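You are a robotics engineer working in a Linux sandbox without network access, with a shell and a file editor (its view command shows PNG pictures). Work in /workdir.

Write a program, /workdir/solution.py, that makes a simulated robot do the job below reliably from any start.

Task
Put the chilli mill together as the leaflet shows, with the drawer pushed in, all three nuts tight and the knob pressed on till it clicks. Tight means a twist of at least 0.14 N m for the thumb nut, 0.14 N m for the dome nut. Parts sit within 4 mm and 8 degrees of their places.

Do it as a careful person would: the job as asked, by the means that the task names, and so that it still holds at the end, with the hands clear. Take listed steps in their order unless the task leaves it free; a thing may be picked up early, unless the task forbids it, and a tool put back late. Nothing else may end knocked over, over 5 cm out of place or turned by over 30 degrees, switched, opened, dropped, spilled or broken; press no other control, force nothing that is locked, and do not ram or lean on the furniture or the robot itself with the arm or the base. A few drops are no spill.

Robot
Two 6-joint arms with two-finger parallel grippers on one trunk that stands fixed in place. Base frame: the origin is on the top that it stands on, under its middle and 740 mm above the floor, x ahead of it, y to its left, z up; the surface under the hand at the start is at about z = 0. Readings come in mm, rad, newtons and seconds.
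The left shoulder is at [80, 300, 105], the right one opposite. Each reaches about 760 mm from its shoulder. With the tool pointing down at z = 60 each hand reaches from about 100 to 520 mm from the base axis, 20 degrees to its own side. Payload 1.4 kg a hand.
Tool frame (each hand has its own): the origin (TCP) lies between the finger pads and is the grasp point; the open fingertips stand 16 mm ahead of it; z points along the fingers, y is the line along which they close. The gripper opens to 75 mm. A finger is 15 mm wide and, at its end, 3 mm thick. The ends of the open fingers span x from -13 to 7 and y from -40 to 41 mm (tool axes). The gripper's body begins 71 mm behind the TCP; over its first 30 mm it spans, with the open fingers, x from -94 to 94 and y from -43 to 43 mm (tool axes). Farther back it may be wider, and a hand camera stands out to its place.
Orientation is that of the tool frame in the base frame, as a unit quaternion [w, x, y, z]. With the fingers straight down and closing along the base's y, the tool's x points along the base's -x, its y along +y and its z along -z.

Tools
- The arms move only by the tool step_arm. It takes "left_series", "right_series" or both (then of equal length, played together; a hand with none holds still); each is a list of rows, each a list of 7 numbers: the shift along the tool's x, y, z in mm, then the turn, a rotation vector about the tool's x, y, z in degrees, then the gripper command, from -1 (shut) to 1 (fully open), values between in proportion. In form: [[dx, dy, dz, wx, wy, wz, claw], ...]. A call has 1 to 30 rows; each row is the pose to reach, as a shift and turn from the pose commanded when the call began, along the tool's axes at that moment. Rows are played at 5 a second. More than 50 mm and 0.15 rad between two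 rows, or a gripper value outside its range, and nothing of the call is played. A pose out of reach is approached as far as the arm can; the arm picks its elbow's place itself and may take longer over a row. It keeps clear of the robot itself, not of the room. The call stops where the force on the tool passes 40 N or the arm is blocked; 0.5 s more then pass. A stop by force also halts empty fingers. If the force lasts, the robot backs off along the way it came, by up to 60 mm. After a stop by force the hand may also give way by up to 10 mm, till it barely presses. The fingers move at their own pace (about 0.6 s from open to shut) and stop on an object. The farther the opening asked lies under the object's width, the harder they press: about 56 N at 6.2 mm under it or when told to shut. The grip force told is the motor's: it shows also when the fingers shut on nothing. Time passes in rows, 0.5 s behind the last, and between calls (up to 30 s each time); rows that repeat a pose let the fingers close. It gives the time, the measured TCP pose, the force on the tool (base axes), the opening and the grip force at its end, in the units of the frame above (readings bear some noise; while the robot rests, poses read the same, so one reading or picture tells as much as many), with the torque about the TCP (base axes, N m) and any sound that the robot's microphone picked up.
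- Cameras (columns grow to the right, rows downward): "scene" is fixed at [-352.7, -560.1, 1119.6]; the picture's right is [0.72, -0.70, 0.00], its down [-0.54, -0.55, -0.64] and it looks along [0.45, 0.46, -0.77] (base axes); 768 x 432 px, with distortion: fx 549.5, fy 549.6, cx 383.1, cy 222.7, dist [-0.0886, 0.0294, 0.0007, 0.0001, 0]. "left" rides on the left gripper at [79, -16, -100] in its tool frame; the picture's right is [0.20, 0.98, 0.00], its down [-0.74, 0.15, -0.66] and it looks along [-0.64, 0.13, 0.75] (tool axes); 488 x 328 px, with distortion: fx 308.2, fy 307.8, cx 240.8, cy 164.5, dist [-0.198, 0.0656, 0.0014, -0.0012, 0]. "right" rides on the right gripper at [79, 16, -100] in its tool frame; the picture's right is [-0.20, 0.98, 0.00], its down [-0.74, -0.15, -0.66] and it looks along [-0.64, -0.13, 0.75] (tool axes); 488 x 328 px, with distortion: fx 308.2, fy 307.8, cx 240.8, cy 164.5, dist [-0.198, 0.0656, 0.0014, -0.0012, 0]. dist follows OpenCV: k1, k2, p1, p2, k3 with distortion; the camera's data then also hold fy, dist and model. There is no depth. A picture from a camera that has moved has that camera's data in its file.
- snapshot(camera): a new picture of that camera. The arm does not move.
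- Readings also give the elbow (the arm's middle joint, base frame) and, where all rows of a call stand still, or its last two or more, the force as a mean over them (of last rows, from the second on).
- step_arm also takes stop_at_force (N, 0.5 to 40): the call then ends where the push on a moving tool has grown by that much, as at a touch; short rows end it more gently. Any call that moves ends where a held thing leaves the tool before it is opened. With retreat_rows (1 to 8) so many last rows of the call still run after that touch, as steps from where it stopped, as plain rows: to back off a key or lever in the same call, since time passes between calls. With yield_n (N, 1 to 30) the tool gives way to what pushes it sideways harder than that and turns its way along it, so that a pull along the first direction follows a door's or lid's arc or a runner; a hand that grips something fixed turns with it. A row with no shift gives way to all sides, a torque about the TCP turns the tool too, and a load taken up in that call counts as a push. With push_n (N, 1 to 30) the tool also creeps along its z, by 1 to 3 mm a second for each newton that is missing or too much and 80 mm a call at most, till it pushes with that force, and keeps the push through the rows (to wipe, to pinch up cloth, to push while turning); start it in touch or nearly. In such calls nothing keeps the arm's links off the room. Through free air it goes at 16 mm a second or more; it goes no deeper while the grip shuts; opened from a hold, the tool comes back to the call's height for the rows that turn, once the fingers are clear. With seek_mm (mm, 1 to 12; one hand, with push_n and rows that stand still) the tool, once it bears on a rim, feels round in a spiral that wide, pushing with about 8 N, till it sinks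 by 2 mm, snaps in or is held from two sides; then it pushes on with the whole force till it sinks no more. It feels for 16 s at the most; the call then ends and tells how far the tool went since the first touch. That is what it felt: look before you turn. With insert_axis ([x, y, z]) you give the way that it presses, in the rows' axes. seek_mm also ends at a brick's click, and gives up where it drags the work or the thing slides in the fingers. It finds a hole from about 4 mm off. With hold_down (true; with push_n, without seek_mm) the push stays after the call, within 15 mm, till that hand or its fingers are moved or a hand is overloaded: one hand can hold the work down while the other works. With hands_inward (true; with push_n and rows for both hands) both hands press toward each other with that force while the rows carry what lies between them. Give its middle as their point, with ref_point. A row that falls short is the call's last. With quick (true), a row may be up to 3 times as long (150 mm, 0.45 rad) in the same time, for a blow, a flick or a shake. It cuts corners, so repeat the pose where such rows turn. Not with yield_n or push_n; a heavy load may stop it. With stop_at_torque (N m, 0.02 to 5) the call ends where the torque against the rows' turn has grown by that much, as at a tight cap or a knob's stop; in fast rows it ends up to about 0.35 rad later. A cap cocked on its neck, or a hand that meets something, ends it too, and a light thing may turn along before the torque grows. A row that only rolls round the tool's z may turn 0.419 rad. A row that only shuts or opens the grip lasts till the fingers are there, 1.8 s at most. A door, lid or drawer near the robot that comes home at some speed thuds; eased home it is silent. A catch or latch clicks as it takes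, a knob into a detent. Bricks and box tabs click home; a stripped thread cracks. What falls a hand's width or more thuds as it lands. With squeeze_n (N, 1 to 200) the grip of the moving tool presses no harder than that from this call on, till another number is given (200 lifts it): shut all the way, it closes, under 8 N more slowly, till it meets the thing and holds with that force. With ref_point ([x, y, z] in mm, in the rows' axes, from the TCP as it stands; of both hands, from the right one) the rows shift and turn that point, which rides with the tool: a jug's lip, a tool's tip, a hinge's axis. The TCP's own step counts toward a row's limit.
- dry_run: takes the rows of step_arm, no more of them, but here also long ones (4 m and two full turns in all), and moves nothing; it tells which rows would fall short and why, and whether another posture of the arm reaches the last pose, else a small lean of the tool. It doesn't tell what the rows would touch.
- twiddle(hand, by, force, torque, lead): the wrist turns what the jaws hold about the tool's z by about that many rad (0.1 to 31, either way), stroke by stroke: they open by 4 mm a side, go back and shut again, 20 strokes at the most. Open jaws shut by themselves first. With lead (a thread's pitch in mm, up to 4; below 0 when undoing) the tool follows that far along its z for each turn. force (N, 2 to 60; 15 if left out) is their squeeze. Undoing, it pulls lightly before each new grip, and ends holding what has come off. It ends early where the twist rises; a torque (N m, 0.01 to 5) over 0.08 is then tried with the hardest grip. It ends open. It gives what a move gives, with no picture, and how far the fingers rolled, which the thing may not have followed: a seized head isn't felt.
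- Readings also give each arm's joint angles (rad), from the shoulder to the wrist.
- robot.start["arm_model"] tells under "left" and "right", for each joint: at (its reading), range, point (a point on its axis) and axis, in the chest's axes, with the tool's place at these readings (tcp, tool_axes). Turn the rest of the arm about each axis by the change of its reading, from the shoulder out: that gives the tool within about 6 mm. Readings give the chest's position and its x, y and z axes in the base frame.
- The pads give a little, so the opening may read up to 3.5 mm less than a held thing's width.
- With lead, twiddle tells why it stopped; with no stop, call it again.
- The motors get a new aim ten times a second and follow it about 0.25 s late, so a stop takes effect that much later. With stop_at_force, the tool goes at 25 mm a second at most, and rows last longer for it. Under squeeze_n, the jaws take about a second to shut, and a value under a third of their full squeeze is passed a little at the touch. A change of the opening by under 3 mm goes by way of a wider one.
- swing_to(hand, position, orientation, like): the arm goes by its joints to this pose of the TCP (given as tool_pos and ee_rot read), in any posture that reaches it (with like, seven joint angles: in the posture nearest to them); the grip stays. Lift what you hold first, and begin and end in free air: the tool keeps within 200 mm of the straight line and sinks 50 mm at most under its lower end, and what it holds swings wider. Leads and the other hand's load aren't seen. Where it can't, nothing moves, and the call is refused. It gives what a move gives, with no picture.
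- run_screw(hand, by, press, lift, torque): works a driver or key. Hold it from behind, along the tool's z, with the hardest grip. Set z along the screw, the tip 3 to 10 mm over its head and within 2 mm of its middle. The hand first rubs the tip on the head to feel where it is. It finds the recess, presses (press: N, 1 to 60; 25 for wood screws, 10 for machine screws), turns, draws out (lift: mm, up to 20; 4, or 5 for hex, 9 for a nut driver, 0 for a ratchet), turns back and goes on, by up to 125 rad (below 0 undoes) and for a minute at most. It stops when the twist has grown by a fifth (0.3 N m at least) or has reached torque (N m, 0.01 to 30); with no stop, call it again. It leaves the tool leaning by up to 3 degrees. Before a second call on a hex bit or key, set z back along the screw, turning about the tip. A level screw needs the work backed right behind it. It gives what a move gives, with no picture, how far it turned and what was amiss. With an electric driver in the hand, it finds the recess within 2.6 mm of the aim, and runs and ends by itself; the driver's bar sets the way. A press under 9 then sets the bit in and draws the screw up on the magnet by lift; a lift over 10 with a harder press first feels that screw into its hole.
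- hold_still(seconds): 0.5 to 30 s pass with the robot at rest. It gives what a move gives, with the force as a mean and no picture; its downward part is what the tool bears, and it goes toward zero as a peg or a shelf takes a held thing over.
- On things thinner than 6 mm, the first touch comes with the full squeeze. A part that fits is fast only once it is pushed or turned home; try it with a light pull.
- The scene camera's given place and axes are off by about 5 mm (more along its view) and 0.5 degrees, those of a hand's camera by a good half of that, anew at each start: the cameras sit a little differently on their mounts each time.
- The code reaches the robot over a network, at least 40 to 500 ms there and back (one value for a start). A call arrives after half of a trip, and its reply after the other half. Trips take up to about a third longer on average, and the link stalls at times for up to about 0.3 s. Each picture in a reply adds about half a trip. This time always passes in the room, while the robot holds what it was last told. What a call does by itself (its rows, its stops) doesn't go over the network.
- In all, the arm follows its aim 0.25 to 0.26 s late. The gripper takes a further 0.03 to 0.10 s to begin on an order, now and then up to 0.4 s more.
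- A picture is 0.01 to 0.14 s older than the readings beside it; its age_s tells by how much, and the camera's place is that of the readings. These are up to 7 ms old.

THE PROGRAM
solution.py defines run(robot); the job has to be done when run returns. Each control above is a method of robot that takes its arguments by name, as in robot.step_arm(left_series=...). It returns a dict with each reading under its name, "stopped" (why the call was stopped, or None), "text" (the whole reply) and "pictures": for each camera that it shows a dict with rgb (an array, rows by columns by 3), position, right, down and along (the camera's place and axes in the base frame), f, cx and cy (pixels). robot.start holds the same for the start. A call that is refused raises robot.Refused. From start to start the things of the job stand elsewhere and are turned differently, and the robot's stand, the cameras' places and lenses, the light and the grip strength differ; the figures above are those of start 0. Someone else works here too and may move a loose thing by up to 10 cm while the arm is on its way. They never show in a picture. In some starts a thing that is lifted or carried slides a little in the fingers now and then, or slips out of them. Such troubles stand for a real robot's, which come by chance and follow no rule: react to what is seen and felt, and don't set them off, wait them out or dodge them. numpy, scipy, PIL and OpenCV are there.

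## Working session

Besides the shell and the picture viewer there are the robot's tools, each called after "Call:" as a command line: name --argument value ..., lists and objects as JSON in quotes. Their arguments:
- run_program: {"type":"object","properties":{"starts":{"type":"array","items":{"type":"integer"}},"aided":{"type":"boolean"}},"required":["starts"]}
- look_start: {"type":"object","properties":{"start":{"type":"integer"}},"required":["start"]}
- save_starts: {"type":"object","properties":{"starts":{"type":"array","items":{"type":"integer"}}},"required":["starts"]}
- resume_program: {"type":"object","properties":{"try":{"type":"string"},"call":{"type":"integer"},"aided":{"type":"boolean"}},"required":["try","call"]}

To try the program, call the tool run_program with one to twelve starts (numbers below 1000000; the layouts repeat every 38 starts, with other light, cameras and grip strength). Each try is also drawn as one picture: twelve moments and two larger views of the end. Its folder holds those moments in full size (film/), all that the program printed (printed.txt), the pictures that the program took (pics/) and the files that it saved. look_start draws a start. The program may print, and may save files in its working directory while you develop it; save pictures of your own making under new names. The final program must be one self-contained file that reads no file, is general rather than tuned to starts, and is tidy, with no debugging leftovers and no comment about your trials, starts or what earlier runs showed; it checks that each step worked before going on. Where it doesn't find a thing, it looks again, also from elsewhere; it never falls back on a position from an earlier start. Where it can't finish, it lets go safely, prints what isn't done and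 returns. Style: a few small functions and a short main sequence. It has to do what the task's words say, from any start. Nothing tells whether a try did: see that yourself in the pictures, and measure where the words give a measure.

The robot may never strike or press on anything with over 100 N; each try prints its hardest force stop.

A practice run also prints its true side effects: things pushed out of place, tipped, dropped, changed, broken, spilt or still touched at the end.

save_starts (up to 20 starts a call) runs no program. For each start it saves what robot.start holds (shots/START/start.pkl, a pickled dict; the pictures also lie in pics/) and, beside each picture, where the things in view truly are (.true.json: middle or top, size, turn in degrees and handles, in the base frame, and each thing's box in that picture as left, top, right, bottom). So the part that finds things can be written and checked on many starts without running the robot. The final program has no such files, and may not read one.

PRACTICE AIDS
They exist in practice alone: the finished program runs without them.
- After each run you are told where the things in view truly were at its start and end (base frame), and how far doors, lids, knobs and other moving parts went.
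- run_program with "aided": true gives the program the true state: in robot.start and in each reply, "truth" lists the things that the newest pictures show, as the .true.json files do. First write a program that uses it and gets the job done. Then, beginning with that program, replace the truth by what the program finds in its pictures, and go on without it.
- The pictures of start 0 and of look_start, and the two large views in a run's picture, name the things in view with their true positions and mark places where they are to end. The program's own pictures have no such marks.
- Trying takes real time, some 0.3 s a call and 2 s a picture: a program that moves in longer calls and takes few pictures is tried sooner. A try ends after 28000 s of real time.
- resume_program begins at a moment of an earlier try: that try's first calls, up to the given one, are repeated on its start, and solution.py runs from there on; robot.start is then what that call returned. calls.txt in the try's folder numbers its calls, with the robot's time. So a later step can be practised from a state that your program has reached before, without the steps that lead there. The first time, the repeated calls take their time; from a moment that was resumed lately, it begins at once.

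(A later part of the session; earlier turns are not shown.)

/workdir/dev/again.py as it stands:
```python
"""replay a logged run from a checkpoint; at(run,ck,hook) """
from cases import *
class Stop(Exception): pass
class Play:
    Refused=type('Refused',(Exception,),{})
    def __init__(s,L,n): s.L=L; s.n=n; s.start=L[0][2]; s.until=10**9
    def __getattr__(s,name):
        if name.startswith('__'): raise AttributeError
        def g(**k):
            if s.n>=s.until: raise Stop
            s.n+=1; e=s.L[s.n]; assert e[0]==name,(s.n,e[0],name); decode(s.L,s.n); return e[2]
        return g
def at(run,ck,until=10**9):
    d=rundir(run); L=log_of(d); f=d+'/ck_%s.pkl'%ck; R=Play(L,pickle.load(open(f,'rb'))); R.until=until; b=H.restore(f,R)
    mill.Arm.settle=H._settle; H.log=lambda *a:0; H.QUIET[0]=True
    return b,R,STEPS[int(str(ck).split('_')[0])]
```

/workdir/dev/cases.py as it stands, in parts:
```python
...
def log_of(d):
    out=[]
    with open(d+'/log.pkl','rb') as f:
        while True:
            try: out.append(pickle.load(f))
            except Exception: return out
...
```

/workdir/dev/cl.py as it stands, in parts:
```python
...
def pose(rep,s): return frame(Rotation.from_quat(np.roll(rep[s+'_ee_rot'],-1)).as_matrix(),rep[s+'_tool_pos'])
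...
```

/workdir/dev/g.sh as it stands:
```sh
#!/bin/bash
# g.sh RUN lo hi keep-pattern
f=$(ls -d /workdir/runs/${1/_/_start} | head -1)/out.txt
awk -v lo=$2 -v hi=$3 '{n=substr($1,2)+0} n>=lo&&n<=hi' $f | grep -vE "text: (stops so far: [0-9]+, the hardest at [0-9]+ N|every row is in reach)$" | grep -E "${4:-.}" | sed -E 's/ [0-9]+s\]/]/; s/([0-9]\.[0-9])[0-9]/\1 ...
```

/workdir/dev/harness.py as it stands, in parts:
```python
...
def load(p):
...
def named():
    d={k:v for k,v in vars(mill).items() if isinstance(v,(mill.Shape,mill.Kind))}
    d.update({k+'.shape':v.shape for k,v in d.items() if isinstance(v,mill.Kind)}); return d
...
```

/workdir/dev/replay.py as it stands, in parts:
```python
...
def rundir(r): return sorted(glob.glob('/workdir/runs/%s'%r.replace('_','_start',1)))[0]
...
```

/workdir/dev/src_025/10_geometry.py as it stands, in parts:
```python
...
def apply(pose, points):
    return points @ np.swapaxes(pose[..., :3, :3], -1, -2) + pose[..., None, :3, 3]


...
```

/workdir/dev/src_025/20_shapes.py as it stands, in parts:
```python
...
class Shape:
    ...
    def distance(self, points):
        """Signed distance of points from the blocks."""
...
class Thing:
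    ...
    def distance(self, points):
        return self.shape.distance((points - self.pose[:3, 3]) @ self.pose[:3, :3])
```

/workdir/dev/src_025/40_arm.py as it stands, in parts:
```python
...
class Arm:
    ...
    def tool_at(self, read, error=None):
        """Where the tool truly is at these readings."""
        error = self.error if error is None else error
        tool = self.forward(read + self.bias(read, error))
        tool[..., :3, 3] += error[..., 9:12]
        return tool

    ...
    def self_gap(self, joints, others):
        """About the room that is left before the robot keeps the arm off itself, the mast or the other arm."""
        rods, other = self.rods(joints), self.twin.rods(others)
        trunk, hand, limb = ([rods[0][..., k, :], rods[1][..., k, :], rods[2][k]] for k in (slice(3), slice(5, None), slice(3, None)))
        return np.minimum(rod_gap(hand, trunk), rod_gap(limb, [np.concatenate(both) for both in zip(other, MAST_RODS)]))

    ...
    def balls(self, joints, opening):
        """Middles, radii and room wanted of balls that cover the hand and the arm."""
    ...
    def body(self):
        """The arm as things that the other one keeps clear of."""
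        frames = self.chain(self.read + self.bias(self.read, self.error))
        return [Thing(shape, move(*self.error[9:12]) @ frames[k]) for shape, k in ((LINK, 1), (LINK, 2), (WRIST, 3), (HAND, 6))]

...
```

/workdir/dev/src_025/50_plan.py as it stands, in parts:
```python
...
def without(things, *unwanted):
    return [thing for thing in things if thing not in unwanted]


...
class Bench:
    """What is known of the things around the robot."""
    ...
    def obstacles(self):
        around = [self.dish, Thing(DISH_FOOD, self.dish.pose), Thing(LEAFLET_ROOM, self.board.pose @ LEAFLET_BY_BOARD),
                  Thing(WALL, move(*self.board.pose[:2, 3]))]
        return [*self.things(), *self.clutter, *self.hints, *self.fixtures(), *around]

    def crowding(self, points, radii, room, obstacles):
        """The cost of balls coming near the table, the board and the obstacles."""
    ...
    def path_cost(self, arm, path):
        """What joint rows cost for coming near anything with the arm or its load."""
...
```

View /tmp/a.png

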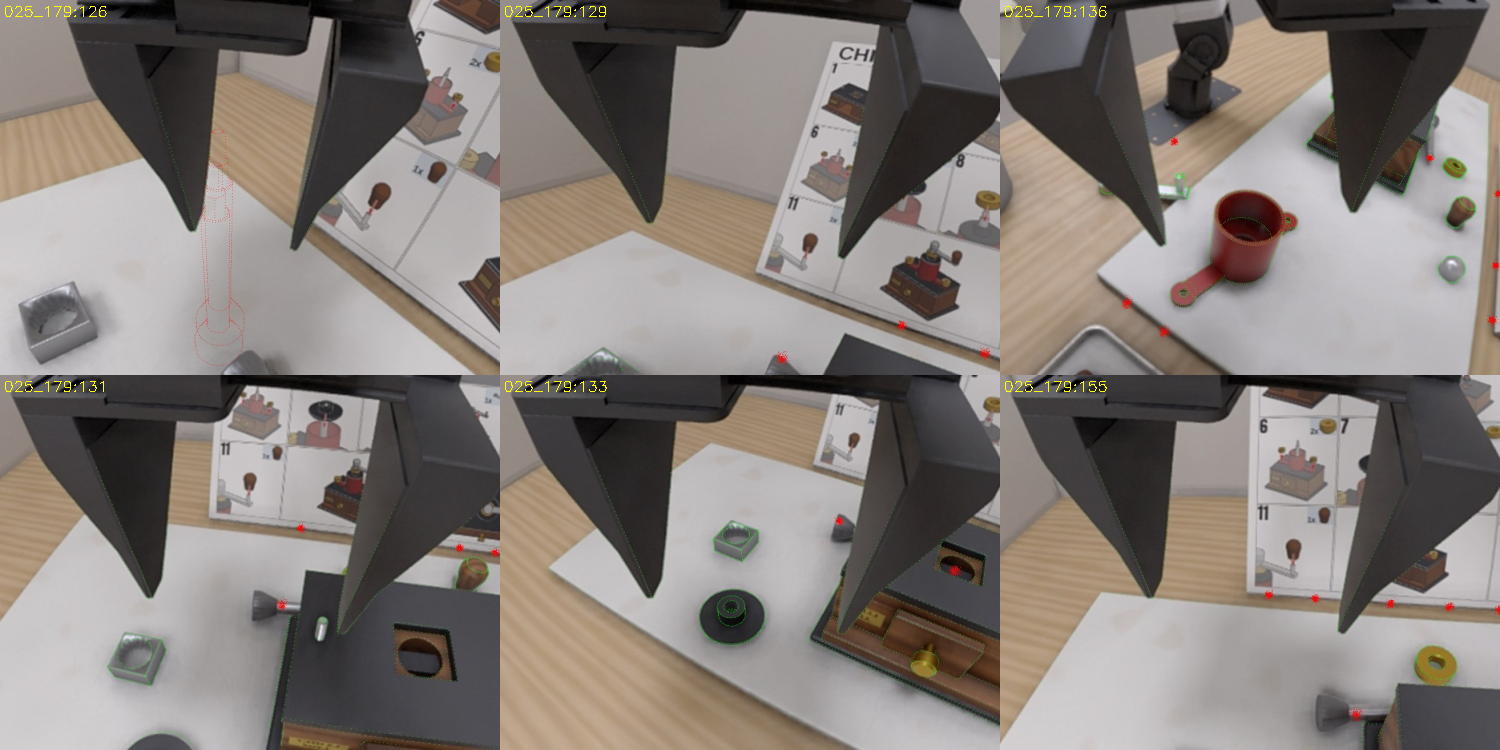

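```bash
cd /workdir/dev; ./g.sh 025_179 40 90 '.' 200; cat > cl2.py <<'EOF'
EOF
cat cl.py | head -30; python - <<'EOF'
import sys; sys.path.insert(0,'/workdir/dev')
from cases import *
L=log_of(rundir('025_179'))
for n in range(40,72):
    e=L[n]; r=e[2]; t=[t for t in r.get('truth',[]) if 'spindle' in t['name']]
    print(n,e[0],len(e[1].get('left_series',[])),r.get('left_tool_pos'),r.get('heard'),t and (t[0]['centre'],t[0]['tilt']))
EOF
```

```text
[42] sight left s62 l406 [-0.5 -1.1 -1 0.1 -0.1 0.0]
[42] fit lid s63 l785 [1.5 -1.7 1.8 1.0 0.6 -1.2] at [151.4 451.5 6.6] lean 12.8 yaw -0.5
[42] approach ['lid'] -> True
[46] settle 4 miss [-0.1 -0.3 -0.4] slack 0.6 
[47] sight left s51 l589 [-1.1 -0.1 -0.3 0.0 -0.5 -0.2]
[47] fit lid s62 l871 [0.2 0.5 -0.1 0.0 -0.1 -0.4] at [151.7 452.1 6.4] lean 13.0 yaw -0.9
[50] sight left s62 l734 [1.1 -0.4 0.3 0 0.1 0.3]
[50] fit lid s59 l818 [0.0 0.2 -0.0 -0.0 0.2 -0.1] at [151.9 452.2 36.4] lean 12.8 yaw -0.5
[50] load lid [-157.4 38.8 26.5 0.5 -12.8 -1.0] spindle[395 555 71] y-90 t0 lid[156 449 45] y149 t14
[52] sight left s85 l319 [-0.6 0.7 -0.4 -0.0 -0.0 0.0]
[52] fit lid s63 l802 [-0.1 0.1 0.2 0.0 0.0 -0.5] at [220.3 574.7 34.1] lean 0.4 yaw 0.7
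[52] load lid [-87.8 160.7 24.2 0.3 -0.1 0.1] spindle[395 555 71] y-90 t0 lid[227 571 44] y150 t1
[53] settle 1 miss [-0.5 -0.1 0.7] slack 0.5 
[54] sight left s87 l313 [-0.6 -0.0 -0.7 0.1 -0.1 -0.0]
[54] fit lid s53 l811 [0.0 0.0 -0.0 0.1 -0.0 -0.0] at [218.1 573.2 16.0] lean 0.4 yaw 0.2
[54] load lid [-90.0 159.2 6.0 -0.3 -0.0 -0.3] spindle[395 555 71] y-90 t0 lid[226 569 27] y149 t1
[57] let go [221.4 573.5 76.1]
[58] sight left s86 l340 [0.2 -0.4 -0.1 0.0 -0 0.1]
[58] fit lid s61 l814 [1.1 -1.0 1.1 0.2 0.4 -0.2] at [219.6 572.5 11.5] lean 0.5 yaw -0.3
[58] SEARCHED ['lid [220 573 22] lean 1', 'knob [446 331 28] lean 0', 'dome nut [452 245 21] lean 0', 'thumb nut [320 287 18] lean 0', 'hopper [262 129 40] lean 0', 'thumb nut [359 38 18] lean 0', 'dr
[58] plan ['drawer'] -> left 12.3 tilt 38 az 60
[63] fit drawer s57 l1209 [1.4 -0.4 2.0 0.0 0.0 -0.5] at [348.8 785.9 11.7] lean 0.1 yaw -139.9
[63] approach ['drawer'] -> True
[65] settle 2 miss [-0.1 1.0 0.3] slack 0.6 
[66] fit drawer s56 l1701 [-0.2 0.3 2.5 0.4 0.0 0.2] at [348.6 786.4 13.4] lean 0.5 yaw -139.6
[69] fit drawer s55 l1628 [-0.1 0.3 0.1 -0.1 0 -0.1] at [347.6 783.8 41.6] lean 0.2 yaw -139.5
[69] load drawer [41.5 368.4 31.7 -0.3 0.0 -140.1] drawer[350 775 59] y130 t1 spindle[395 555 71] y-90 t0
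[72] sight left s57 l1090 [1.4 -0.5 1.3 -0.4 0.0 -0.4]
[72] fit drawer s55 l1604 [0.1 -0.0 -0.0 0.0 0.0 -0.0] at [379.8 158.9 35.9] lean 0.5 yaw -121.1
[72] load drawer [67.5 -256.6 25.9 -0.4 0.3 -121.6] drawer[381 147 56] y148 t0
[75] settle 3 miss [-1.0 0.9 0.0] slack 0.3 
[76] sight left s60 l1108 [0.9 -0.9 -0.5 -0.0 0.1 0.0]
[76] fit drawer s54 l1608 [-0.0 0.0 0.0 0.0 -0.0 -0] at [384.0 163.0 15.5] lean 0.2 yaw -119.9
[76] load drawer [71.7 -252.6 5.6 0.1 0.0 -120.4] drawer[385 149 36] y150 t0
[79] let go [379.7 158.9 76.8]
[80] sight left s59 l1365 [0.1 1.1 -0.8 -0.2 -0 0.1]
[80] fit drawer s60 l1245 [1.3 -0.2 0.2 -0.2 0.2 0.0] at [384.3 161.4 10.7] lean 0.4 yaw -120.0
[80] plan ['drawer'] -> left 3.6 tilt 8 az 1
[81] text: left hand would fall short: row 6, 7, 8 (row 6: joint 6 at its end (1 is at the shoulder); short by 14.0 mm and 2.82 rad; another posture of the arm reaches the last pose)
[89] sight left s83 l423 [-0.5 -1.7 0.5 0.2 -0.1 -0.2]
[89] fit drawer s63 l1141 [1.2 -0.9 -0.6 -0.4 0.0 0.1] at [385.5 160.3 9.7] lean 0.4 yaw -119.8
[89] approach ['drawer'] -> True
"""cl.py run lo hi : raw calls"""
import sys; sys.path.insert(0,'/workdir/dev')
from replay import *
import pickle
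def calls(r):
    L=[]
    with open(r+'/log.pkl','rb') as f:
        while True:
            try: e=pickle.load(f)
            except Exception: break
            if L: e[2].pop('pictures',None)
            L.append(e)
    return L
def pose(rep,s): return frame(Rotation.from_quat(np.roll(rep[s+'_ee_rot'],-1)).as_matrix(),rep[s+'_tool_pos'])
if __name__=='__main__':
  np.set_printoptions(precision=1)
  for spec in sys.argv[1:]:
    r,lo,hi=spec.split(':'); L=calls(rundir(r)); b=Bench(Fake(L[0][2])); cmd={s:pose(L[0][2],s) for s in ('left','right')}; print(r)
    for n,(name,k,rep,_) in enumerate(L[:int(hi)+1]):
        if name=='snapshot' or n==0: continue
        s=k.get('hand') or ('left' if 'left_series' in k else 'right'); a=b.arms[s=='right']
        if name=='swing_to': cmd[s]=frame(Rotation.from_quat(np.roll(k['orientation'],-1)).as_matrix(),k['position'])
        elif name=='step_arm': cmd[s]=cmd[s]@twist(k[s+'_series'][-1][:6])
        if n>=int(lo) and s+'_ee_rot' in rep:
            P=pose(rep,s); q=a.inverse(P); print(n,s[0],len(k.get(s+'_series',[])),'at',P[:3,3],'off',(P-cmd[s])[:3,3],((q-a.inverse(cmd[s]))*1000).round(0).astype(int),'F',np.array(rep[s+'_contact_force']),'w',rep[s+'_width'],'slack %.2f'%a.slack(q).min(),(rep['stopped'] or '')[:40])
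        if rep.get('stopped'): cmd[s]=pose(rep,s)
40 step_arm 2 [244.4, 406.1, 260.0] None ([395.0, 555.0, 71.0], 0)
41 step_arm 20 [140.4, 458.6, 79.1] None ([395.0, 555.0, 71.0], 0)
42 snapshot 0 None None ([395.0, 555.0, 71.0], 0)
43 step_arm 5 [149.9, 453.9, 33.7] None ([395.0, 555.0, 71.0], 0)
44 step_arm 2 [150.8, 455.0, 32.9] None ([395.0, 555.0, 71.0], 0)
45 step_arm 2 [153.1, 457.0, 34.1] None ([395.0, 555.0, 71.0], 0)
46 step_arm 2 [151.6, 458.3, 34.2] None ([395.0, 555.0, 71.0], 0)
47 snapshot 0 None None ([395.0, 555.0, 71.0], 0)
48 step_arm 2 [152.6, 457.6, 34.4] None ([395.0, 555.0, 71.0], 0)
49 step_arm 5 [152.9, 457.0, 63.3] None ([395.0, 555.0, 71.0], 0)
50 snapshot 0 None None ([395.0, 555.0, 71.0], 0)
51 step_arm 7 [228.0, 578.3, 61.9] None ([395.0, 555.0, 71.0], 0)
52 snapshot 0 None None ([395.0, 555.0, 71.0], 0)
53 step_arm 3 [225.9, 577.7, 44.6] None ([395.0, 555.0, 71.0], 0)
54 snapshot 0 None None ([395.0, 555.0, 71.0], 0)
55 step_arm 7 [227.1, 578.0, 39.4] None ([395.0, 555.0, 71.0], 0)
56 step_arm 2 [227.2, 578.0, 39.7] None ([395.0, 555.0, 71.0], 0)
57 step_arm 4 [228.6, 579.1, 79.1] None ([395.0, 555.0, 71.0], 0)
58 snapshot 0 None None ([395.0, 555.0, 71.0], 0)
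59 dry_run 8 None None ([395.0, 555.0, 71.0], 0)
60 dry_run 8 None None ([395.0, 555.0, 71.0], 0)
61 step_arm 2 [229.2, 579.3, 79.2] None ([395.0, 555.0, 71.0], 0)
62 step_arm 19 [333.7, 770.8, 93.2] None ([395.0, 555.0, 71.0], 0)
63 snapshot 0 None None ([395.0, 555.0, 71.0], 0)
64 step_arm 5 [356.1, 787.8, 52.9] None ([395.0, 555.0, 71.0], 0)
65 step_arm 2 [353.6, 783.5, 47.7] None ([395.0, 555.0, 71.0], 0)
66 snapshot 0 None None ([395.0, 555.0, 71.0], 0)
67 step_arm 2 [353.9, 783.5, 47.5] None ([395.0, 555.0, 71.0], 0)
68 step_arm 5 [352.9, 780.3, 75.8] None ([395.0, 555.0, 71.0], 0)
69 snapshot 0 None None ([395.0, 555.0, 71.0], 0)
70 step_arm 30 [369.0, 154.3, 169.1] None ([390.0, 475.0, 19.0], 95)
71 step_arm 6 [383.0, 147.3, 63.2] None ([390.0, 475.0, 19.0], 95)
```

```bash
cd /workdir/dev; cat > /tmp/r179.py <<'EOF'
import sys; sys.path.insert(0,'/workdir/dev')
from again import *
np.set_printoptions(precision=0,suppress=True)
b,R,(f,seat)=at('025_179','0',70)
rt=Bench.route
def route(s,arm,goal):
    p=rt(s,arm,goal)
    if arm.load and arm.load.kind is DRAWER:
        sp=[t for t in s.loose if t.kind is SPINDLE][0]; print(R.n,sp.pose[:3,3], 'cost',s.path_cost(arm,p))
        for q in p:
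            P=arm.tool_at(q)@arm.grip; pts=apply(P,DRAWER.shape.points); c,r,_=arm.balls(q,arm.opening)
            print(arm.tool_at(q)[:3,3],'low %.0f'%pts[:,2].min(),'load-spindle %.0f'%sp.distance(pts).min(),'inside %.0f'%Thing(DRAWER.shape,P).distance(apply(sp.pose,sp.shape.points)).min(),'hand %.0f'%(sp.distance(c)-r).min(),q*57.3)
    return p
Bench.route=route
try: f(b,seat)
except Stop: pass
EOF
python /tmp/r179.py
```

```text
69 [388. 561.  10.] cost 70.07197848925347
[347. 786. 111.] low 82 load-spindle 173 inside 173 hand 154 [ 61. -45.  35.  62.  13.  14.]
[346. 784. 151.] low 121 load-spindle 173 inside 173 hand 160 [ 61. -43.  23.  71.  13.  14.]
[337. 769. 173.] low 144 load-spindle 166 inside 165 hand 164 [ 62. -48.  26.  73.  13.  14.]
[319. 738. 173.] low 145 load-spindle 150 inside 151 hand 154 [ 62. -58.  44.  68.  13.  14.]
[327. 698. 168.] low 139 load-spindle 113 inside 114 hand 119 [ 58. -65.  53.  66.  12.  10.]
[359. 652. 166.] low 133 load-spindle 56 inside 57 hand 70 [ 52. -66.  55.  68.   8.   2.]
[384. 604. 164.] low 128 load-spindle 10 inside 10 hand 31 [ 45. -68.  57.  71.   5.  -6.]
[402. 556. 162.] low 125 load-spindle 8 inside 1 hand 17 [ 38. -70.  59.  73.   1. -13.]
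[414. 509. 161.] low 123 load-spindle 20 inside 20 hand 29 [ 31. -71.  61.  75.  -2. -21.]
[421. 462. 161.] low 122 load-spindle 57 inside 58 hand 71 [ 24. -73.  63.  78.  -5. -29.]
[422. 418. 160.] low 121 load-spindle 97 inside 98 hand 111 [ 17. -75.  65.  80.  -9. -37.]
[418. 377. 160.] low 122 load-spindle 135 inside 136 hand 148 [ 10. -76.  67.  82. -12. -45.]
[410. 338. 160.] low 123 load-spindle 172 inside 172 hand 183 [  4. -78.  69.  85. -16. -53.]
[399. 304. 161.] low 123 load-spindle 206 inside 204 hand 214 [ -3. -80.  70.  87. -19. -61.]
[385. 273. 161.] low 125 load-spindle 234 inside 233 hand 245 [-10. -81.  72.  90. -23. -69.]
[370. 245. 163.] low 127 load-spindle 260 inside 259 hand 275 [-17. -83.  74.  92. -26. -77.]
[353. 222. 164.] low 131 load-spindle 283 inside 282 hand 304 [-24. -85.  76.  94. -30. -85.]
[336. 202. 167.] low 136 load-spindle 304 inside 303 hand 330 [-31. -86.  78.  97. -33. -92.]
[319. 185. 170.] low 141 load-spindle 324 inside 322 hand 355 [ -37.  -88.   80.   99.  -36. -100.]
[351. 170. 172.] low 143 load-spindle 336 inside 334 hand 363 [-36. -81.  72.  99. -37. -99.]
[383. 156. 170.] low 141 load-spindle 350 inside 348 hand 367 [-35. -74.  63.  99. -37. -97.]
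[387. 154. 134.] low 105 load-spindle 348 inside 347 hand 363 [-35. -73.  70.  92. -37. -98.]
[387. 154.  98.] low 70 load-spindle 345 inside 345 hand 356 [-35. -71.  76.  86. -37. -98.]
[383. 156.  63.] low 35 load-spindle 338 inside 337 hand 349 [-35. -70.  83.  79. -37. -99.]
```

```bash
cd /workdir/dev; cat > /tmp/r179.py <<'EOF'
import sys; sys.path.insert(0,'/workdir/dev')
from again import *
np.set_printoptions(precision=0,suppress=True)
b,R,(f,seat)=at('025_179','0',70)
pc=Bench.path_cost
def path_cost(s,arm,path):
    c=pc(s,arm,path)
    if arm.load and arm.load.kind is DRAWER:
        points, radii, room = arm.balls(path, arm.opening); by={}
        for t in without(s.obstacles()+arm.twin.body(),arm.load):
            x=3*(s.crowding(points,radii,room+16,[t])-s.crowding(points,radii,room+16,[])).sum()
            if x>1: by[{id(v):k for k,v in H.named().items()}.get(id(t.shape))]=round(x)
        z=arm.tool_at(path)[:,2,3]
        print(len(path),'cost %.0f'%c,'z',z[::len(z)//7],'self %.0f'%(np.clip(18 - arm.self_gap(path, arm.twin.read), 0, 50) ** 2 / 15).sum(),by)
    return c
Bench.path_cost=path_cost
try: f(b,seat)
except Stop: pass
EOF
python /tmp/r179.py
```

```text
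34 cost 45987 z [68. 62. 58. 56. 54. 54. 55. 57. 61.] self 0 {'CASE': 8, 'KNOB.shape': 6189, 'DOME.shape': 2, 'SPINDLE.shape': 3141, 'ARM_FOOT': 219, 'LEAFLET_ROOM': 86}
35 cost 39747 z [68. 63. 60. 58. 59. 61. 66.] self 0 {'CASE': 5, 'KNOB.shape': 6088, 'SPINDLE.shape': 3129, 'ARM_FOOT': 220, 'LEAFLET_ROOM': 52}
38 cost 50606 z [72. 66. 60. 57. 57. 60. 66. 71.] self 0 {'CASE': 9589, 'KNOB.shape': 6148, 'SPINDLE.shape': 10506, 'ARM_FOOT': 87}
40 cost 258 z [ 86. 116. 112. 110. 110. 111. 113. 119.] self 0 {'ARM_FOOT': 255}
43 cost 3493 z [ 86. 120. 111. 108. 108. 112. 122.  63.] self 0 {'CASE': 2, 'SPINDLE.shape': 3341, 'ARM_FOOT': 114}
44 cost 112807 z [71. 64. 59. 57. 57. 60. 65. 66.] self 0 {'SPINDLE.shape': 3198, 'ARM_FOOT': 269, 'LEAFLET_ROOM': 99852}
45 cost 112809 z [72. 64. 59. 57. 57. 60. 65. 71.] self 0 {'SPINDLE.shape': 3198, 'ARM_FOOT': 270, 'LEAFLET_ROOM': 99852}
45 cost 276 z [ 90. 168. 164. 163. 163. 164. 168.  98.] self 0 {'ARM_FOOT': 276}
46 cost 82796 z [ 83. 114. 107. 103. 103. 105. 112. 107.] self 0 {'SPINDLE.shape': 75, 'ARM_FOOT': 317, 'LEAFLET_ROOM': 65061}
48 cost 145 z [ 90. 174. 165. 161. 160. 162. 168. 152.] self 0 {'SPINDLE.shape': 1, 'ARM_FOOT': 141}
50 cost 82820 z [ 86. 116. 107. 103. 103. 108. 118.  63.] self 0 {'SPINDLE.shape': 75, 'ARM_FOOT': 342, 'LEAFLET_ROOM': 65061}
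50 cost 49013 z [ 86. 166. 157. 153. 153. 158. 168.  63.] self 0 {'ARM_FOOT': 364, 'LEAFLET_ROOM': 29268}
50 cost 273 z [ 89. 220. 215. 213. 213. 215. 201.  63.] self 0 {'ARM_FOOT': 273}
53 cost 193 z [ 89. 220. 220. 220. 220. 219. 222. 122.] self 0 {'ARM_FOOT': 193}
54 cost 215936 z [70. 65. 51. 44. 43. 48. 58. 74.] self 0 {'ARM_FOOT': 201, 'LEAFLET_ROOM': 206313}
55 cost 27762 z [ 87. 220. 209. 204. 203. 207. 215. 149.] self 0 {'ARM_FOOT': 382, 'LEAFLET_ROOM': 27}
55 cost 258 z [ 90. 231. 265. 262. 262. 264. 269. 157.] self 0 {'ARM_FOOT': 258}
56 cost 176361 z [ 76. 115. 100.  94.  95. 104. 120.] self 0 {'ARM_FOOT': 288, 'LEAFLET_ROOM': 167280}
56 cost 49042 z [ 90. 170. 158. 153. 154. 160. 171.] self 0 {'ARM_FOOT': 393, 'LEAFLET_ROOM': 29268}
58 cost 133812 z [ 80. 167. 153. 146. 146. 153. 167.  77.] self 0 {'ARM_FOOT': 374, 'LEAFLET_ROOM': 125379}
58 cost 223 z [ 90. 251. 272. 275. 275. 271. 233.  81.] self 0 {'ARM_FOOT': 223}
60 cost 405 z [ 86. 232. 261. 254. 253. 258. 270. 117.] self 0 {'ARM_FOOT': 395}
61 cost 27800 z [ 89. 219. 212. 205. 203. 207. 218. 141.] self 0 {'ARM_FOOT': 421, 'LEAFLET_ROOM': 27}
61 cost 251 z [ 89. 250. 325. 321. 320. 323. 293. 138.] self 0 {'ARM_FOOT': 251}
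62 cost 103884 z [ 82. 203. 207. 198. 197. 201. 213. 142.] self 0 {'ARM_FOOT': 449, 'LEAFLET_ROOM': 90252}
64 cost 219 z [ 89. 270. 330. 331. 331. 330. 236.  63.] self 0 {'ARM_FOOT': 219}
66 cost 430 z [ 90. 270. 262. 254. 254. 260. 270. 100.] self 0 {'ARM_FOOT': 419}
66 cost 77709 z [ 83. 232. 258. 249. 248. 256. 253.  96.] self 0 {'ARM_FOOT': 501, 'LEAFLET_ROOM': 62379}
66 cost 405 z [ 86. 251. 322. 314. 313. 320. 273.  98.] self 0 {'ARM_FOOT': 405}
69 cost 262 z [ 88. 262. 397. 389. 387. 392. 329. 154.] self 0 {'ARM_FOOT': 262}
71 cost 407 z [ 89. 290. 322. 314. 314. 324. 255.  63.] self 0 {'ARM_FOOT': 407}
72 cost 228 z [ 88. 282. 399. 396. 395. 401. 272.  80.] self 0 {'ARM_FOOT': 228}
73 cost 562 z [ 83. 251. 321. 313. 311. 319. 276.  95.] self 0 {'ARM_FOOT': 545}
73 cost 416 z [ 86. 274. 394. 385. 384. 392. 288.  97.] self 0 {'ARM_FOOT': 416}
79 cost 411 z [ 88. 302. 395. 385. 384. 396. 291.  80.] self 0 {'ARM_FOOT': 411}
80 cost 553 z [ 83. 274. 395. 388. 387. 393. 287.  92.] self 0 {'ARM_FOOT': 553}
```

```bash
cd /workdir/dev; ./g.sh 025_179 157 400 'identify|close_look|SEARCHED|TROUBLE' 110 | awk '{$1="";print}' | uniq | head -70
```

```text
 identify [507 441 9] True -> spindle [428 456 46] lean 124 0.5
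 identify [507 485 9] True -> spindle [436 442 44] lean 121 0.4
 identify [507 417 9] True -> spindle [440 452 39] lean 122 0.4
 identify [507 477 9] True -> spindle [440 453 39] lean 122 0.4
 close_look [507 441 9]
 close_look [505 593 9]
 close_look [391 432 19]
 close_look [509 265 9]
 close_look [43 36 9]
 close_look [509 217 9]
 close_look [508 325 9]
 close_look [382 516 19]
 close_look [388 561 19]
 identify [505 609 9] True -> spindle [476 610 37] lean 126 0.4
 identify [507 461 9] True -> spindle [442 442 42] lean 125 0.4
 identify [507 457 9] True -> spindle [438 433 43] lean 115 0.4
 identify [370 532 19] True -> spindle [390 482 19] lean 95 0.5
 close_look [370 532 19]
 close_look [507 457 9]
 close_look [505 609 9]
 close_look [391 440 19]
 close_look [211 26 9]
 close_look [44 -28 9]
 close_look [279 87 19]
 close_look [508 365 9]
 SEARCHED ['lid [219 573 20] lean 0', 'knob [445 330 27] lean 0', 'dome nut [452 244 20] lean 0', 'thumb
 TROUBLE the spindle is not found
 close_look [388 561 19]
 identify [507 461 9] True -> spindle [426 427 43] lean 119 0.5
 identify [507 405 9] True -> spindle [454 340 41] lean 118 0.4
 identify [507 481 9] True -> spindle [436 442 44] lean 121 0.4
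 close_look [507 461 9]
 close_look [507 405 9]
 close_look [505 597 9]
 close_look [387 452 19]
 close_look [508 297 9]
 close_look [509 221 9]
 close_look [382 516 19]
 close_look [508 353 9]
 close_look [388 561 19]
 identify [391 452 19] False -> spindle [425 441 71] lean 5 0.4
 identify [507 449 9] True -> spindle [429 443 48] lean 127 0.5
 identify [387 468 19] True -> spindle [387 480 39] lean 75 0.4
 identify [374 532 19] True -> spindle [386 480 39] lean 76 0.4
 identify [505 609 9] True -> spindle [485 606 38] lean 131 0.4
 close_look [507 449 9]
 close_look [374 532 19]
 close_look [387 468 19]
 identify [383 464 19] True -> spindle [413 426 46] lean 129 0.4
 SEARCHED ['lid [220 574 22] lean 0', 'knob [445 332 28] lean 0', 'dome nut [452 245 20] lean 0', 'thumb
 close_look [413 426 46]
 close_look [413 426 19]
 identify [507 425 9] True -> spindle [447 438 43] lean 123 0.4
 identify [391 436 19] True -> spindle [437 425 47] lean 133 0.4
 identify [507 405 9] True -> spindle [424 421 44] lean 121 0.4
 identify [507 461 9] True -> spindle [426 427 42] lean 119 0.5
 close_look [507 461 9]
 close_look [507 405 9]
 close_look [391 436 19]
 identify [387 444 19] True -> spindle [419 445 69] lean 8 0.4
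 SEARCHED ['lid [219 574 21] lean 0', 'knob [445 331 28] lean 0', 'dome nut [452 245 20] lean 0', 'thumb
 close_look [419 445 69]
 close_look [419 445 19]
 identify [435 452 19] True -> spacer ring [431 446 15] lean 0 0.7
 identify [391 440 19] True -> spindle [412 397 51] lean 139 0.4
 SEARCHED ['lid [219 574 21] lean 0', 'knob [445 331 28] lean 0', 'dome nut [452 245 20] lean 0', 'thumb
 close_look [412 397 51]
 close_look [412 397 19]
 identify [391 440 19] True -> spindle [415 432 43] lean 124 0.4
 identify [507 473 9] True -> spindle [420 435 45] lean 122 0.4
```

```bash
cd /workdir/dev; grep -n "TROUBLE\|STOP" /workdir/runs/025_start1{83,71,60,80,69,86}/out.txt | sed 's/.*025_start//' | cut -c1-150; grep -h "text:" /workdir/runs/025_*/out.txt | cut -c1-200 | sed -E 's/^\[[0-9]+ [0-9]+s\]//' | sed -E 's/[0-9]+(\.[0-9]+)?/N/g; s/(N, )+//g' | sort | uniq -c | sort -rn | head -20
```

```text
183/out.txt:282:[203 520s] STOP step_arm stopped in row 3 (left hand): the held thing left the tool; the commanded pose is now the measured one
183/out.txt:284:[203 520s] TROUBLE the left arm does not get to its place
183/out.txt:327:[234 564s] TROUBLE the burr ring has slid in the fingers
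183/out.txt:366:[267 625s] STOP step_arm stopped in row 8 (left hand): the held thing left the tool; the commanded pose is now the measured one
183/out.txt:368:[267 625s] TROUBLE the left arm was stopped on its way
183/out.txt:575:[470 1020s] STOP step_arm stopped in row 21 (left hand): the torque grew by the amount asked; the commanded pose is now the measured o
183/out.txt:581:[477 1030s] STOP step_arm stopped in row 3 (left hand): the torque grew by the amount asked; the commanded pose is now the measured on
183/out.txt:599:[506 1078s] TROUBLE the fingers do not close on the thumb nut
183/out.txt:711:[617 1333s] STOP step_arm stopped in row 21 (right hand): the torque grew by the amount asked; the commanded pose is now the measured 
183/out.txt:717:[628 1347s] STOP step_arm stopped in row 3 (right hand): the torque grew by the amount asked; the commanded pose is now the measured o
183/out.txt:837:[755 1555s] STOP step_arm stopped in row 30 (right hand): the held thing left the tool; the commanded pose is now the measured one
183/out.txt:839:[755 1555s] TROUBLE the right arm was stopped on its way
183/out.txt:900:[814 1698s] STOP step_arm stopped in row 9 (right hand): the held thing left the tool; the commanded pose is now the measured one
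183/out.txt:902:[814 1698s] TROUBLE the right arm was stopped on its way
183/out.txt:1165:[1085 2234s] STOP step_arm stopped in row 6 (left hand): the torque grew by the amount asked; the commanded pose is now the measured 
183/out.txt:1171:[1094 2244s] STOP step_arm stopped in row 3 (left hand): the torque grew by the amount asked; the commanded pose is now the measured 
171/out.txt:284:[296 512s] STOP step_arm stopped in row 22 (left hand): the torque grew by the amount asked; the commanded pose is now the measured on
171/out.txt:290:[304 521s] STOP step_arm stopped in row 3 (left hand): the torque grew by the amount asked; the commanded pose is now the measured one
171/out.txt:406:[421 758s] STOP step_arm stopped in row 14 (right hand): the torque grew by the amount asked; the commanded pose is now the measured o
171/out.txt:412:[429 766s] STOP step_arm stopped in row 3 (right hand): the torque grew by the amount asked; the commanded pose is now the measured on
171/out.txt:537:[560 952s] TROUBLE there is no free way for the left arm
171/out.txt:761:[738 1282s] STOP step_arm stopped in row 5 (left hand): the torque grew by the amount asked; the commanded pose is now the measured on
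171/out.txt:767:[746 1292s] STOP step_arm stopped in row 8 (left hand): the torque grew by the amount asked; the commanded pose is now the measured on
160/out.txt:329:[311 716s] STOP step_arm stopped in row 3 (left hand): the torque grew by the amount asked; the commanded pose is now the measured one
160/out.txt:335:[319 727s] STOP step_arm stopped in row 3 (left hand): the torque grew by the amount asked; the commanded pose is now the measured one
160/out.txt:448:[424 990s] STOP step_arm stopped in row 9 (right hand): the torque grew by the amount asked; the commanded pose is now the measured on
160/out.txt:454:[436 1006s] STOP step_arm stopped in row 4 (right hand): the torque grew by the amount asked; the commanded pose is now the measured o
160/out.txt:580:[568 1235s] TROUBLE no grip on the crank leads to its place
160/out.txt:790:[762 1725s] STOP step_arm stopped in row 6 (left hand): the torque grew by the amount asked; the commanded pose is now the measured on
160/out.txt:796:[769 1734s] STOP step_arm stopped in row 3 (left hand): the torque grew by the amount asked; the commanded pose is now the measured on
180/out.txt:382:[341 631s] STOP step_arm stopped in row 8 (left hand): the torque grew by the amount asked; the commanded pose is now the measured one
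180/out.txt:388:[349 640s] STOP step_arm stopped in row 4 (left hand): the torque grew by the amount asked; the commanded pose is now the measured one
180/out.txt:504:[456 867s] STOP step_arm stopped in row 4 (left hand): the torque grew by the amount asked; the commanded pose is now the measured one
180/out.txt:510:[463 874s] STOP step_arm stopped in row 3 (left hand): the torque grew by the amount asked; the commanded pose is now the measured one
180/out.txt:616:[533 978s] TROUBLE no grip on the crank leads to its place
180/out.txt:724:[598 1116s] TROUBLE the crank has slid in the fingers
180/out.txt:1057:[885 1642s] STOP step_arm stopped in row 8 (left hand): the torque grew by the amount asked; the commanded pose is now the measured o
180/out.txt:1063:[892 1650s] STOP step_arm stopped in row 3 (left hand): the torque grew by the amount asked; the commanded pose is now the measured o
169/out.txt:351:[311 726s] STOP step_arm stopped in row 16 (left hand): the torque grew by the amount asked; the commanded pose is now the measured on
169/out.txt:357:[321 741s] STOP step_arm stopped in row 3 (left hand): the torque grew by the amount asked; the commanded pose is now the measured one
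169/out.txt:463:[422 1004s] STOP step_arm stopped in row 29 (right hand): the torque grew by the amount asked; the commanded pose is now the measured 
169/out.txt:469:[430 1018s] STOP step_arm stopped in row 4 (right hand): the torque grew by the amount asked; the commanded pose is now the measured o
169/out.txt:586:[566 1253s] STOP step_arm stopped in row 5 (right hand): the held thing left the tool; the commanded pose is now the measured one
169/out.txt:588:[566 1253s] TROUBLE the crank is not in the fingers
169/out.txt:775:[723 1629s] STOP step_arm stopped in row 17 (left hand): the torque grew by the amount asked; the commanded pose is now the measured o
169/out.txt:781:[732 1643s] STOP step_arm stopped in row 4 (left hand): the torque grew by the amount asked; the commanded pose is now the measured on
169/out.txt:1060:[920 2106s] TROUBLE the knob is not on its seat
186/out.txt:183:[166 281s] TROUBLE the burr ring is not on its seat
186/out.txt:360:[341 571s] STOP step_arm stopped in row 5 (left hand): the torque grew by the amount asked; the commanded pose is now the measured one
186/out.txt:366:[348 578s] STOP step_arm stopped in row 4 (left hand): the torque grew by the amount asked; the commanded pose is now the measured one
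186/out.txt:466:[450 796s] STOP step_arm stopped in row 29 (right hand): the torque grew by the amount asked; the commanded pose is now the measured o
186/out.txt:472:[462 810s] STOP step_arm stopped in row 3 (right hand): the torque grew by the amount asked; the commanded pose is now the measured on
186/out.txt:782:[756 1294s] STOP step_arm stopped in row 11 (left hand): the torque grew by the amount asked; the commanded pose is now the measured o
186/out.txt:788:[766 1304s] STOP step_arm stopped in row 3 (left hand): the torque grew by the amount asked; the commanded pose is now the measured on
     46    text: stopped in row N (left hand): the torque grew by the amount asked; the commanded pose is now the measured one
     20    text: stopped in row N (right hand): the torque grew by the amount asked; the commanded pose is now the measured one
     15    text: left hand would fall short: row N (row N: joint N at its end (N is at the shoulder); short by N mm and N rad; another posture of the arm reaches the last pose)
     14    text: right hand out of reach, approached as far as the arm can: row N (row N: the arm would meet the other arm; short by N mm and N rad)
     11    text: heard: snap
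      5    text: right hand would fall short: row N (row N: joint N at its end (N is at the shoulder); short by N mm and N rad; another posture of the arm reaches the last pose)
      5    text: left hand would fall short: row N (row N: the arm would meet the robot's body; short by N mm and N rad; no clear posture reaches the last pose from here; it does with the tool 
      2    text: stopped in row N (left hand): the held thing left the tool; the commanded pose is now the measured one
      2    text: right hand would fall short: row N (row N: joint N at its end (N is at the shoulder); short by N mm and N rad; another posture of the arm reaches the last pos
      2    text: left hand would fall short: row N (row N: joint N at its end (N is at the shoulder); short by N mm and N rad; another posture of the arm reaches the last pose
      2    text: left hand out of reach, approached as far as the arm can: row N (row N: the arm would meet the other arm; short by N mm and N rad)
      2    text: heard: thud | stopped in row N (right hand): the held thing left the tool; the commanded pose is now the measured one
      1    text: stopped in row N (right hand): the held thing left the tool; the commanded pose is now the measured one
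      1    text: right hand would fall short: row N (row N: the arm would meet the robot's body; short by N mm and N rad; another posture of the arm reaches the last pose)
      1    text: right hand would fall short: row N (row N: joint N at its end (N is at the shoulder); short by N mm and N rad; another posture of the arm reaches the last pose
```

```bash
cd /workdir/dev; echo 171; ./g.sh 025_171 552 580 'TROUBLE|STEP|plan|approach|let go|text|best_stroke|close_look' 170; echo 160; ./g.sh 025_160 545 610 'TROUBLE|STEP|plan|approach|let go|text|close_look|LIKEL|load' 200 | head -40; echo 180;  ./g.sh 025_180 520 640 'TROUBLE|STEP|plan|approach|let go|text|close_look|LIKEL|load' 200 | head -50
```

```text
171
[553] let go [287.3 -19.6 216.1]
[554] STEP 9 dome nut
[554] plan ['dome nut'] -> left 0.4 tilt 30 az -70
[560] TROUBLE there is no free way for the left arm
[560] STEP inspect
[560] close_look [308 9 174]
[563] STEP 9 dome nut
[563] plan ['dome nut'] -> left 0.5 tilt 30 az -50
[572] approach ['dome nut'] -> False
[572] plan ['dome nut'] -> right 3.0 tilt 30 az 50
160
[546] load spacer ring [2.2 0.5 167.2 0.0 0.4 -0.2] spindle[315 10 137] y-89 t0 ring[315 10 91] y90 t0 ring[317 10 183] y13 t1
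[549] load spacer ring [1.4 0.8 152.6 0.1 -0.0 -0.2] spindle[316 10 137] y-89 t1 ring[315 10 91] y90 t0 ring[317 10 169] y14 t0
[551] let go [324.7 -23.5 192.7]
[552] STEP 8 crank
[552] plan ['crank'] -> left 5.9 tilt 0 az 20
[554] text: left hand would fall short: row 4, 5, 6, 7, 8 (row 4: joint 4, 6 at its end (1 is at the shoulder); short by 36.0 mm and 2.02 rad; another posture of the arm reaches the last pose)
[559] approach ['crank'] -> False
[559] plan ['crank'] -> left 6.0 tilt 0 az 20
[561] text: left hand would fall short: row 4, 5, 6, 7, 8 (row 4: joint 6 at its end (1 is at the shoulder); short by 17.0 mm and 2.8 rad; another posture of the arm reaches the last pose)
[563] approach ['crank'] -> False
[563] plan ['crank'] -> left 10.5 tilt 8 az 10
[565] text: left hand would fall short: row 4, 5, 6, 7, 8 (row 4: joint 6 at its end (1 is at the shoulder); short by 18.0 mm and 3.02 rad; another posture of the arm reaches the last pose)
[568] approach ['crank'] -> False
[568] plan ['crank'] -> right 1000.1 tilt 30 az 60
[568] TROUBLE no grip on the crank leads to its place
[568] STEP inspect
[568] STEP 8 crank
[568] close_look [140 135 9]
[571] close_look [144 135 20]
[573] close_look [144 135 20]
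[578] LIKELIEST crank [144 135 20] lean 7 -> crank [144 133 18] lean 6 0.6 | TRUE ([137.0, 127.0, 19.0], 7)
[578] plan ['crank'] -> right 5.1 tilt 30 az 90
[586] approach ['crank'] -> True
[593] load crank [-140.5 102.0 22.5 4.6 -5.5 -105.7] spindle[316 10 137] y-89 t1 crank[136 123 41] y164 t7 knob[236 -367 28] y46 t0
[595] load crank [-0.1 -3.2 211.1 -1.3 0.5 -1.6] spindle[316 10 137] y-89 t1 crank[315 -30 234] y-92 t1 knob[236 -367 28] y46 t0
[602] load crank [-0.5 0.4 192.1 -0.1 -0.1 0.3] spindle[316 10 137] y-89 t1 crank[316 -27 214] y-90 t0 knob[236 -367 28] y46 t0
[605] load crank [2.9 0.5 176.5 0.3 -0.1 -0.3] spindle[317 11 137] y-89 t2 crank[320 -27 199] y-90 t1 knob[236 -367 28] y46 t0
[608] load crank [0.0 0.4 165.2 0.3 -0.6 -0.6] spindle[316 11 137] y-88 t1 crank[316 -27 188] y-90 t1 knob[236 -367 28] y46 t0
[610] let go [319.3 -22.9 210.9]
180
[522] load spacer ring [0.0 0.6 165.3 -0.3 0.3 0.0] spindle[315 510 137] y-90 t0 ring[315 510 91] y91 t0 ring[315 510 182] y167 t1
[525] load spacer ring [0.0 0.5 152.4 0.1 -0.0 0.1] spindle[315 510 137] y-90 t0 ring[315 510 91] y91 t0 ring[315 510 169] y167 t0
[527] let go [298.6 496.2 206.7]
[528] STEP 8 crank
[528] plan ['crank'] -> left 9.5 tilt 15 az -100
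[533] approach ['crank'] -> False
[533] plan ['crank'] -> left 1000.1 tilt 30 az 70
[533] TROUBLE no grip on the crank leads to its place
[533] STEP inspect
[533] STEP 8 crank
[533] close_look [167 241 9]
[536] close_look [166 243 2]
[538] close_look [166 243 2]
[543] LIKELIEST crank [166 243 2] lean 176 -> crank [166 242 10] lean 1 0.5 | TRUE ([154.0, 240.0, 13.0], 0)
[543] plan ['crank'] -> left 10.7 tilt 0 az -110
[545] text: left hand would fall short: row 8 (row 8: the arm would meet the robot's body; short by 7.0 mm and 0.0 rad; no clear posture reaches the last pose from here; it does with the tool turned b
[545] plan ['crank'] -> left 11.4 tilt 0 az -100
[546] text: left hand would fall short: row 8 (row 8: the arm would meet the robot's body; short by 9.0 mm and 0.0 rad; no clear posture reaches the last pose from here; it does with the tool turned b
[546] plan ['crank'] -> left 11.7 tilt 8 az -110
[547] text: left hand would fall short: row 8 (row 8: the arm would meet the robot's body; short by 5.0 mm and 0.0 rad; no clear posture reaches the last pose from here; it does with the tool turned b
[547] plan ['crank'] -> left 14.1 tilt 8 az -120
[548] text: left hand would fall short: row 8 (row 8: the arm would meet the robot's body; short by 9.0 mm and 0.0 rad; no clear posture reaches the last pose from here; it does with the tool turned b
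[548] plan ['crank'] -> left 18.0 tilt 0 az -90
[549] text: left hand would fall short: row 8 (row 8: the arm would meet the robot's body; short by 4.0 mm and 0.0 rad; no clear posture reaches the last pose from here; it does with the tool turned b
[549] plan ['crank'] -> left 39.2 tilt 8 az -110
[554] approach ['crank'] -> True
[569] load crank [-160.8 -309.1 18.8 0.0 2.9 -174.0] spindle[315 510 137] y-90 t0 crank[150 239 42] y97 t1 knob[312 357 28] y133 t0
[571] load crank [-69.3 -299.0 25.7 0.6 0.0 -179.6] spindle[315 510 137] y-90 t0 crank[246 249 47] y91 t3 knob[312 357 28] y133 t0
[574] load crank [-71.0 -299.3 5.2 -0.1 0.4 179.5] spindle[315 510 137] y-90 t0 crank[245 249 27] y90 t3 knob[312 357 28] y133 t0
[577] let go [243 184.2 41.0]
[578] close_look [259 252 23]
[581] close_look [259 252 23]
[583] LIKELIEST crank [259 252 23] lean 1 -> crank [260 252 23] lean 1 0.5 | TRUE ([246.0, 249.0, 23.0], 0)
[583] plan ['crank'] -> left 0.5 tilt 30 az 70
[590] approach ['crank'] -> True
[596] load crank [-69.6 -298.7 27.7 0.0 -0.0 -179.3] spindle[315 510 137] y-90 t0 crank[241 250 51] y98 t0 knob[312 357 28] y133 t0
[598] load crank [2.0 6.4 205.9 -5.1 2.5 4.6] spindle[315 510 137] y-90 t0 crank[321 470 233] y-82 t1 knob[312 357 28] y133 t0
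[598] TROUBLE the crank has slid in the fingers
[601] load crank [93.1 -5.2 21.4 -1.0 1.1 59.5] spindle[315 510 137] y-90 t0 crank[451 481 43] y-27 t6 knob[312 357 28] y133 t0
[605] load crank [97.5 -1.9 6.3 -0.1 0.0 60.0] spindle[315 510 137] y-90 t0 crank[455 484 28] y-27 t7 knob[312 357 28] y133 t0
[608] let go [437.5 506.6 72.7]
[609] STEP inspect
[609] STEP 8 crank
[609] close_look [466 492 22]
[612] close_look [466 492 22]
[614] LIKELIEST crank [466 492 22] lean 1 -> crank [468 491 22] lean 1 0.6 | TRUE ([457.0, 486.0, 23.0], 0)
[614] plan ['crank'] -> left 2.4 tilt 22 az 60
[621] approach ['crank'] -> False
[621] plan ['crank'] -> left 2.7 tilt 30 az 60
[627] approach ['crank'] -> True
```

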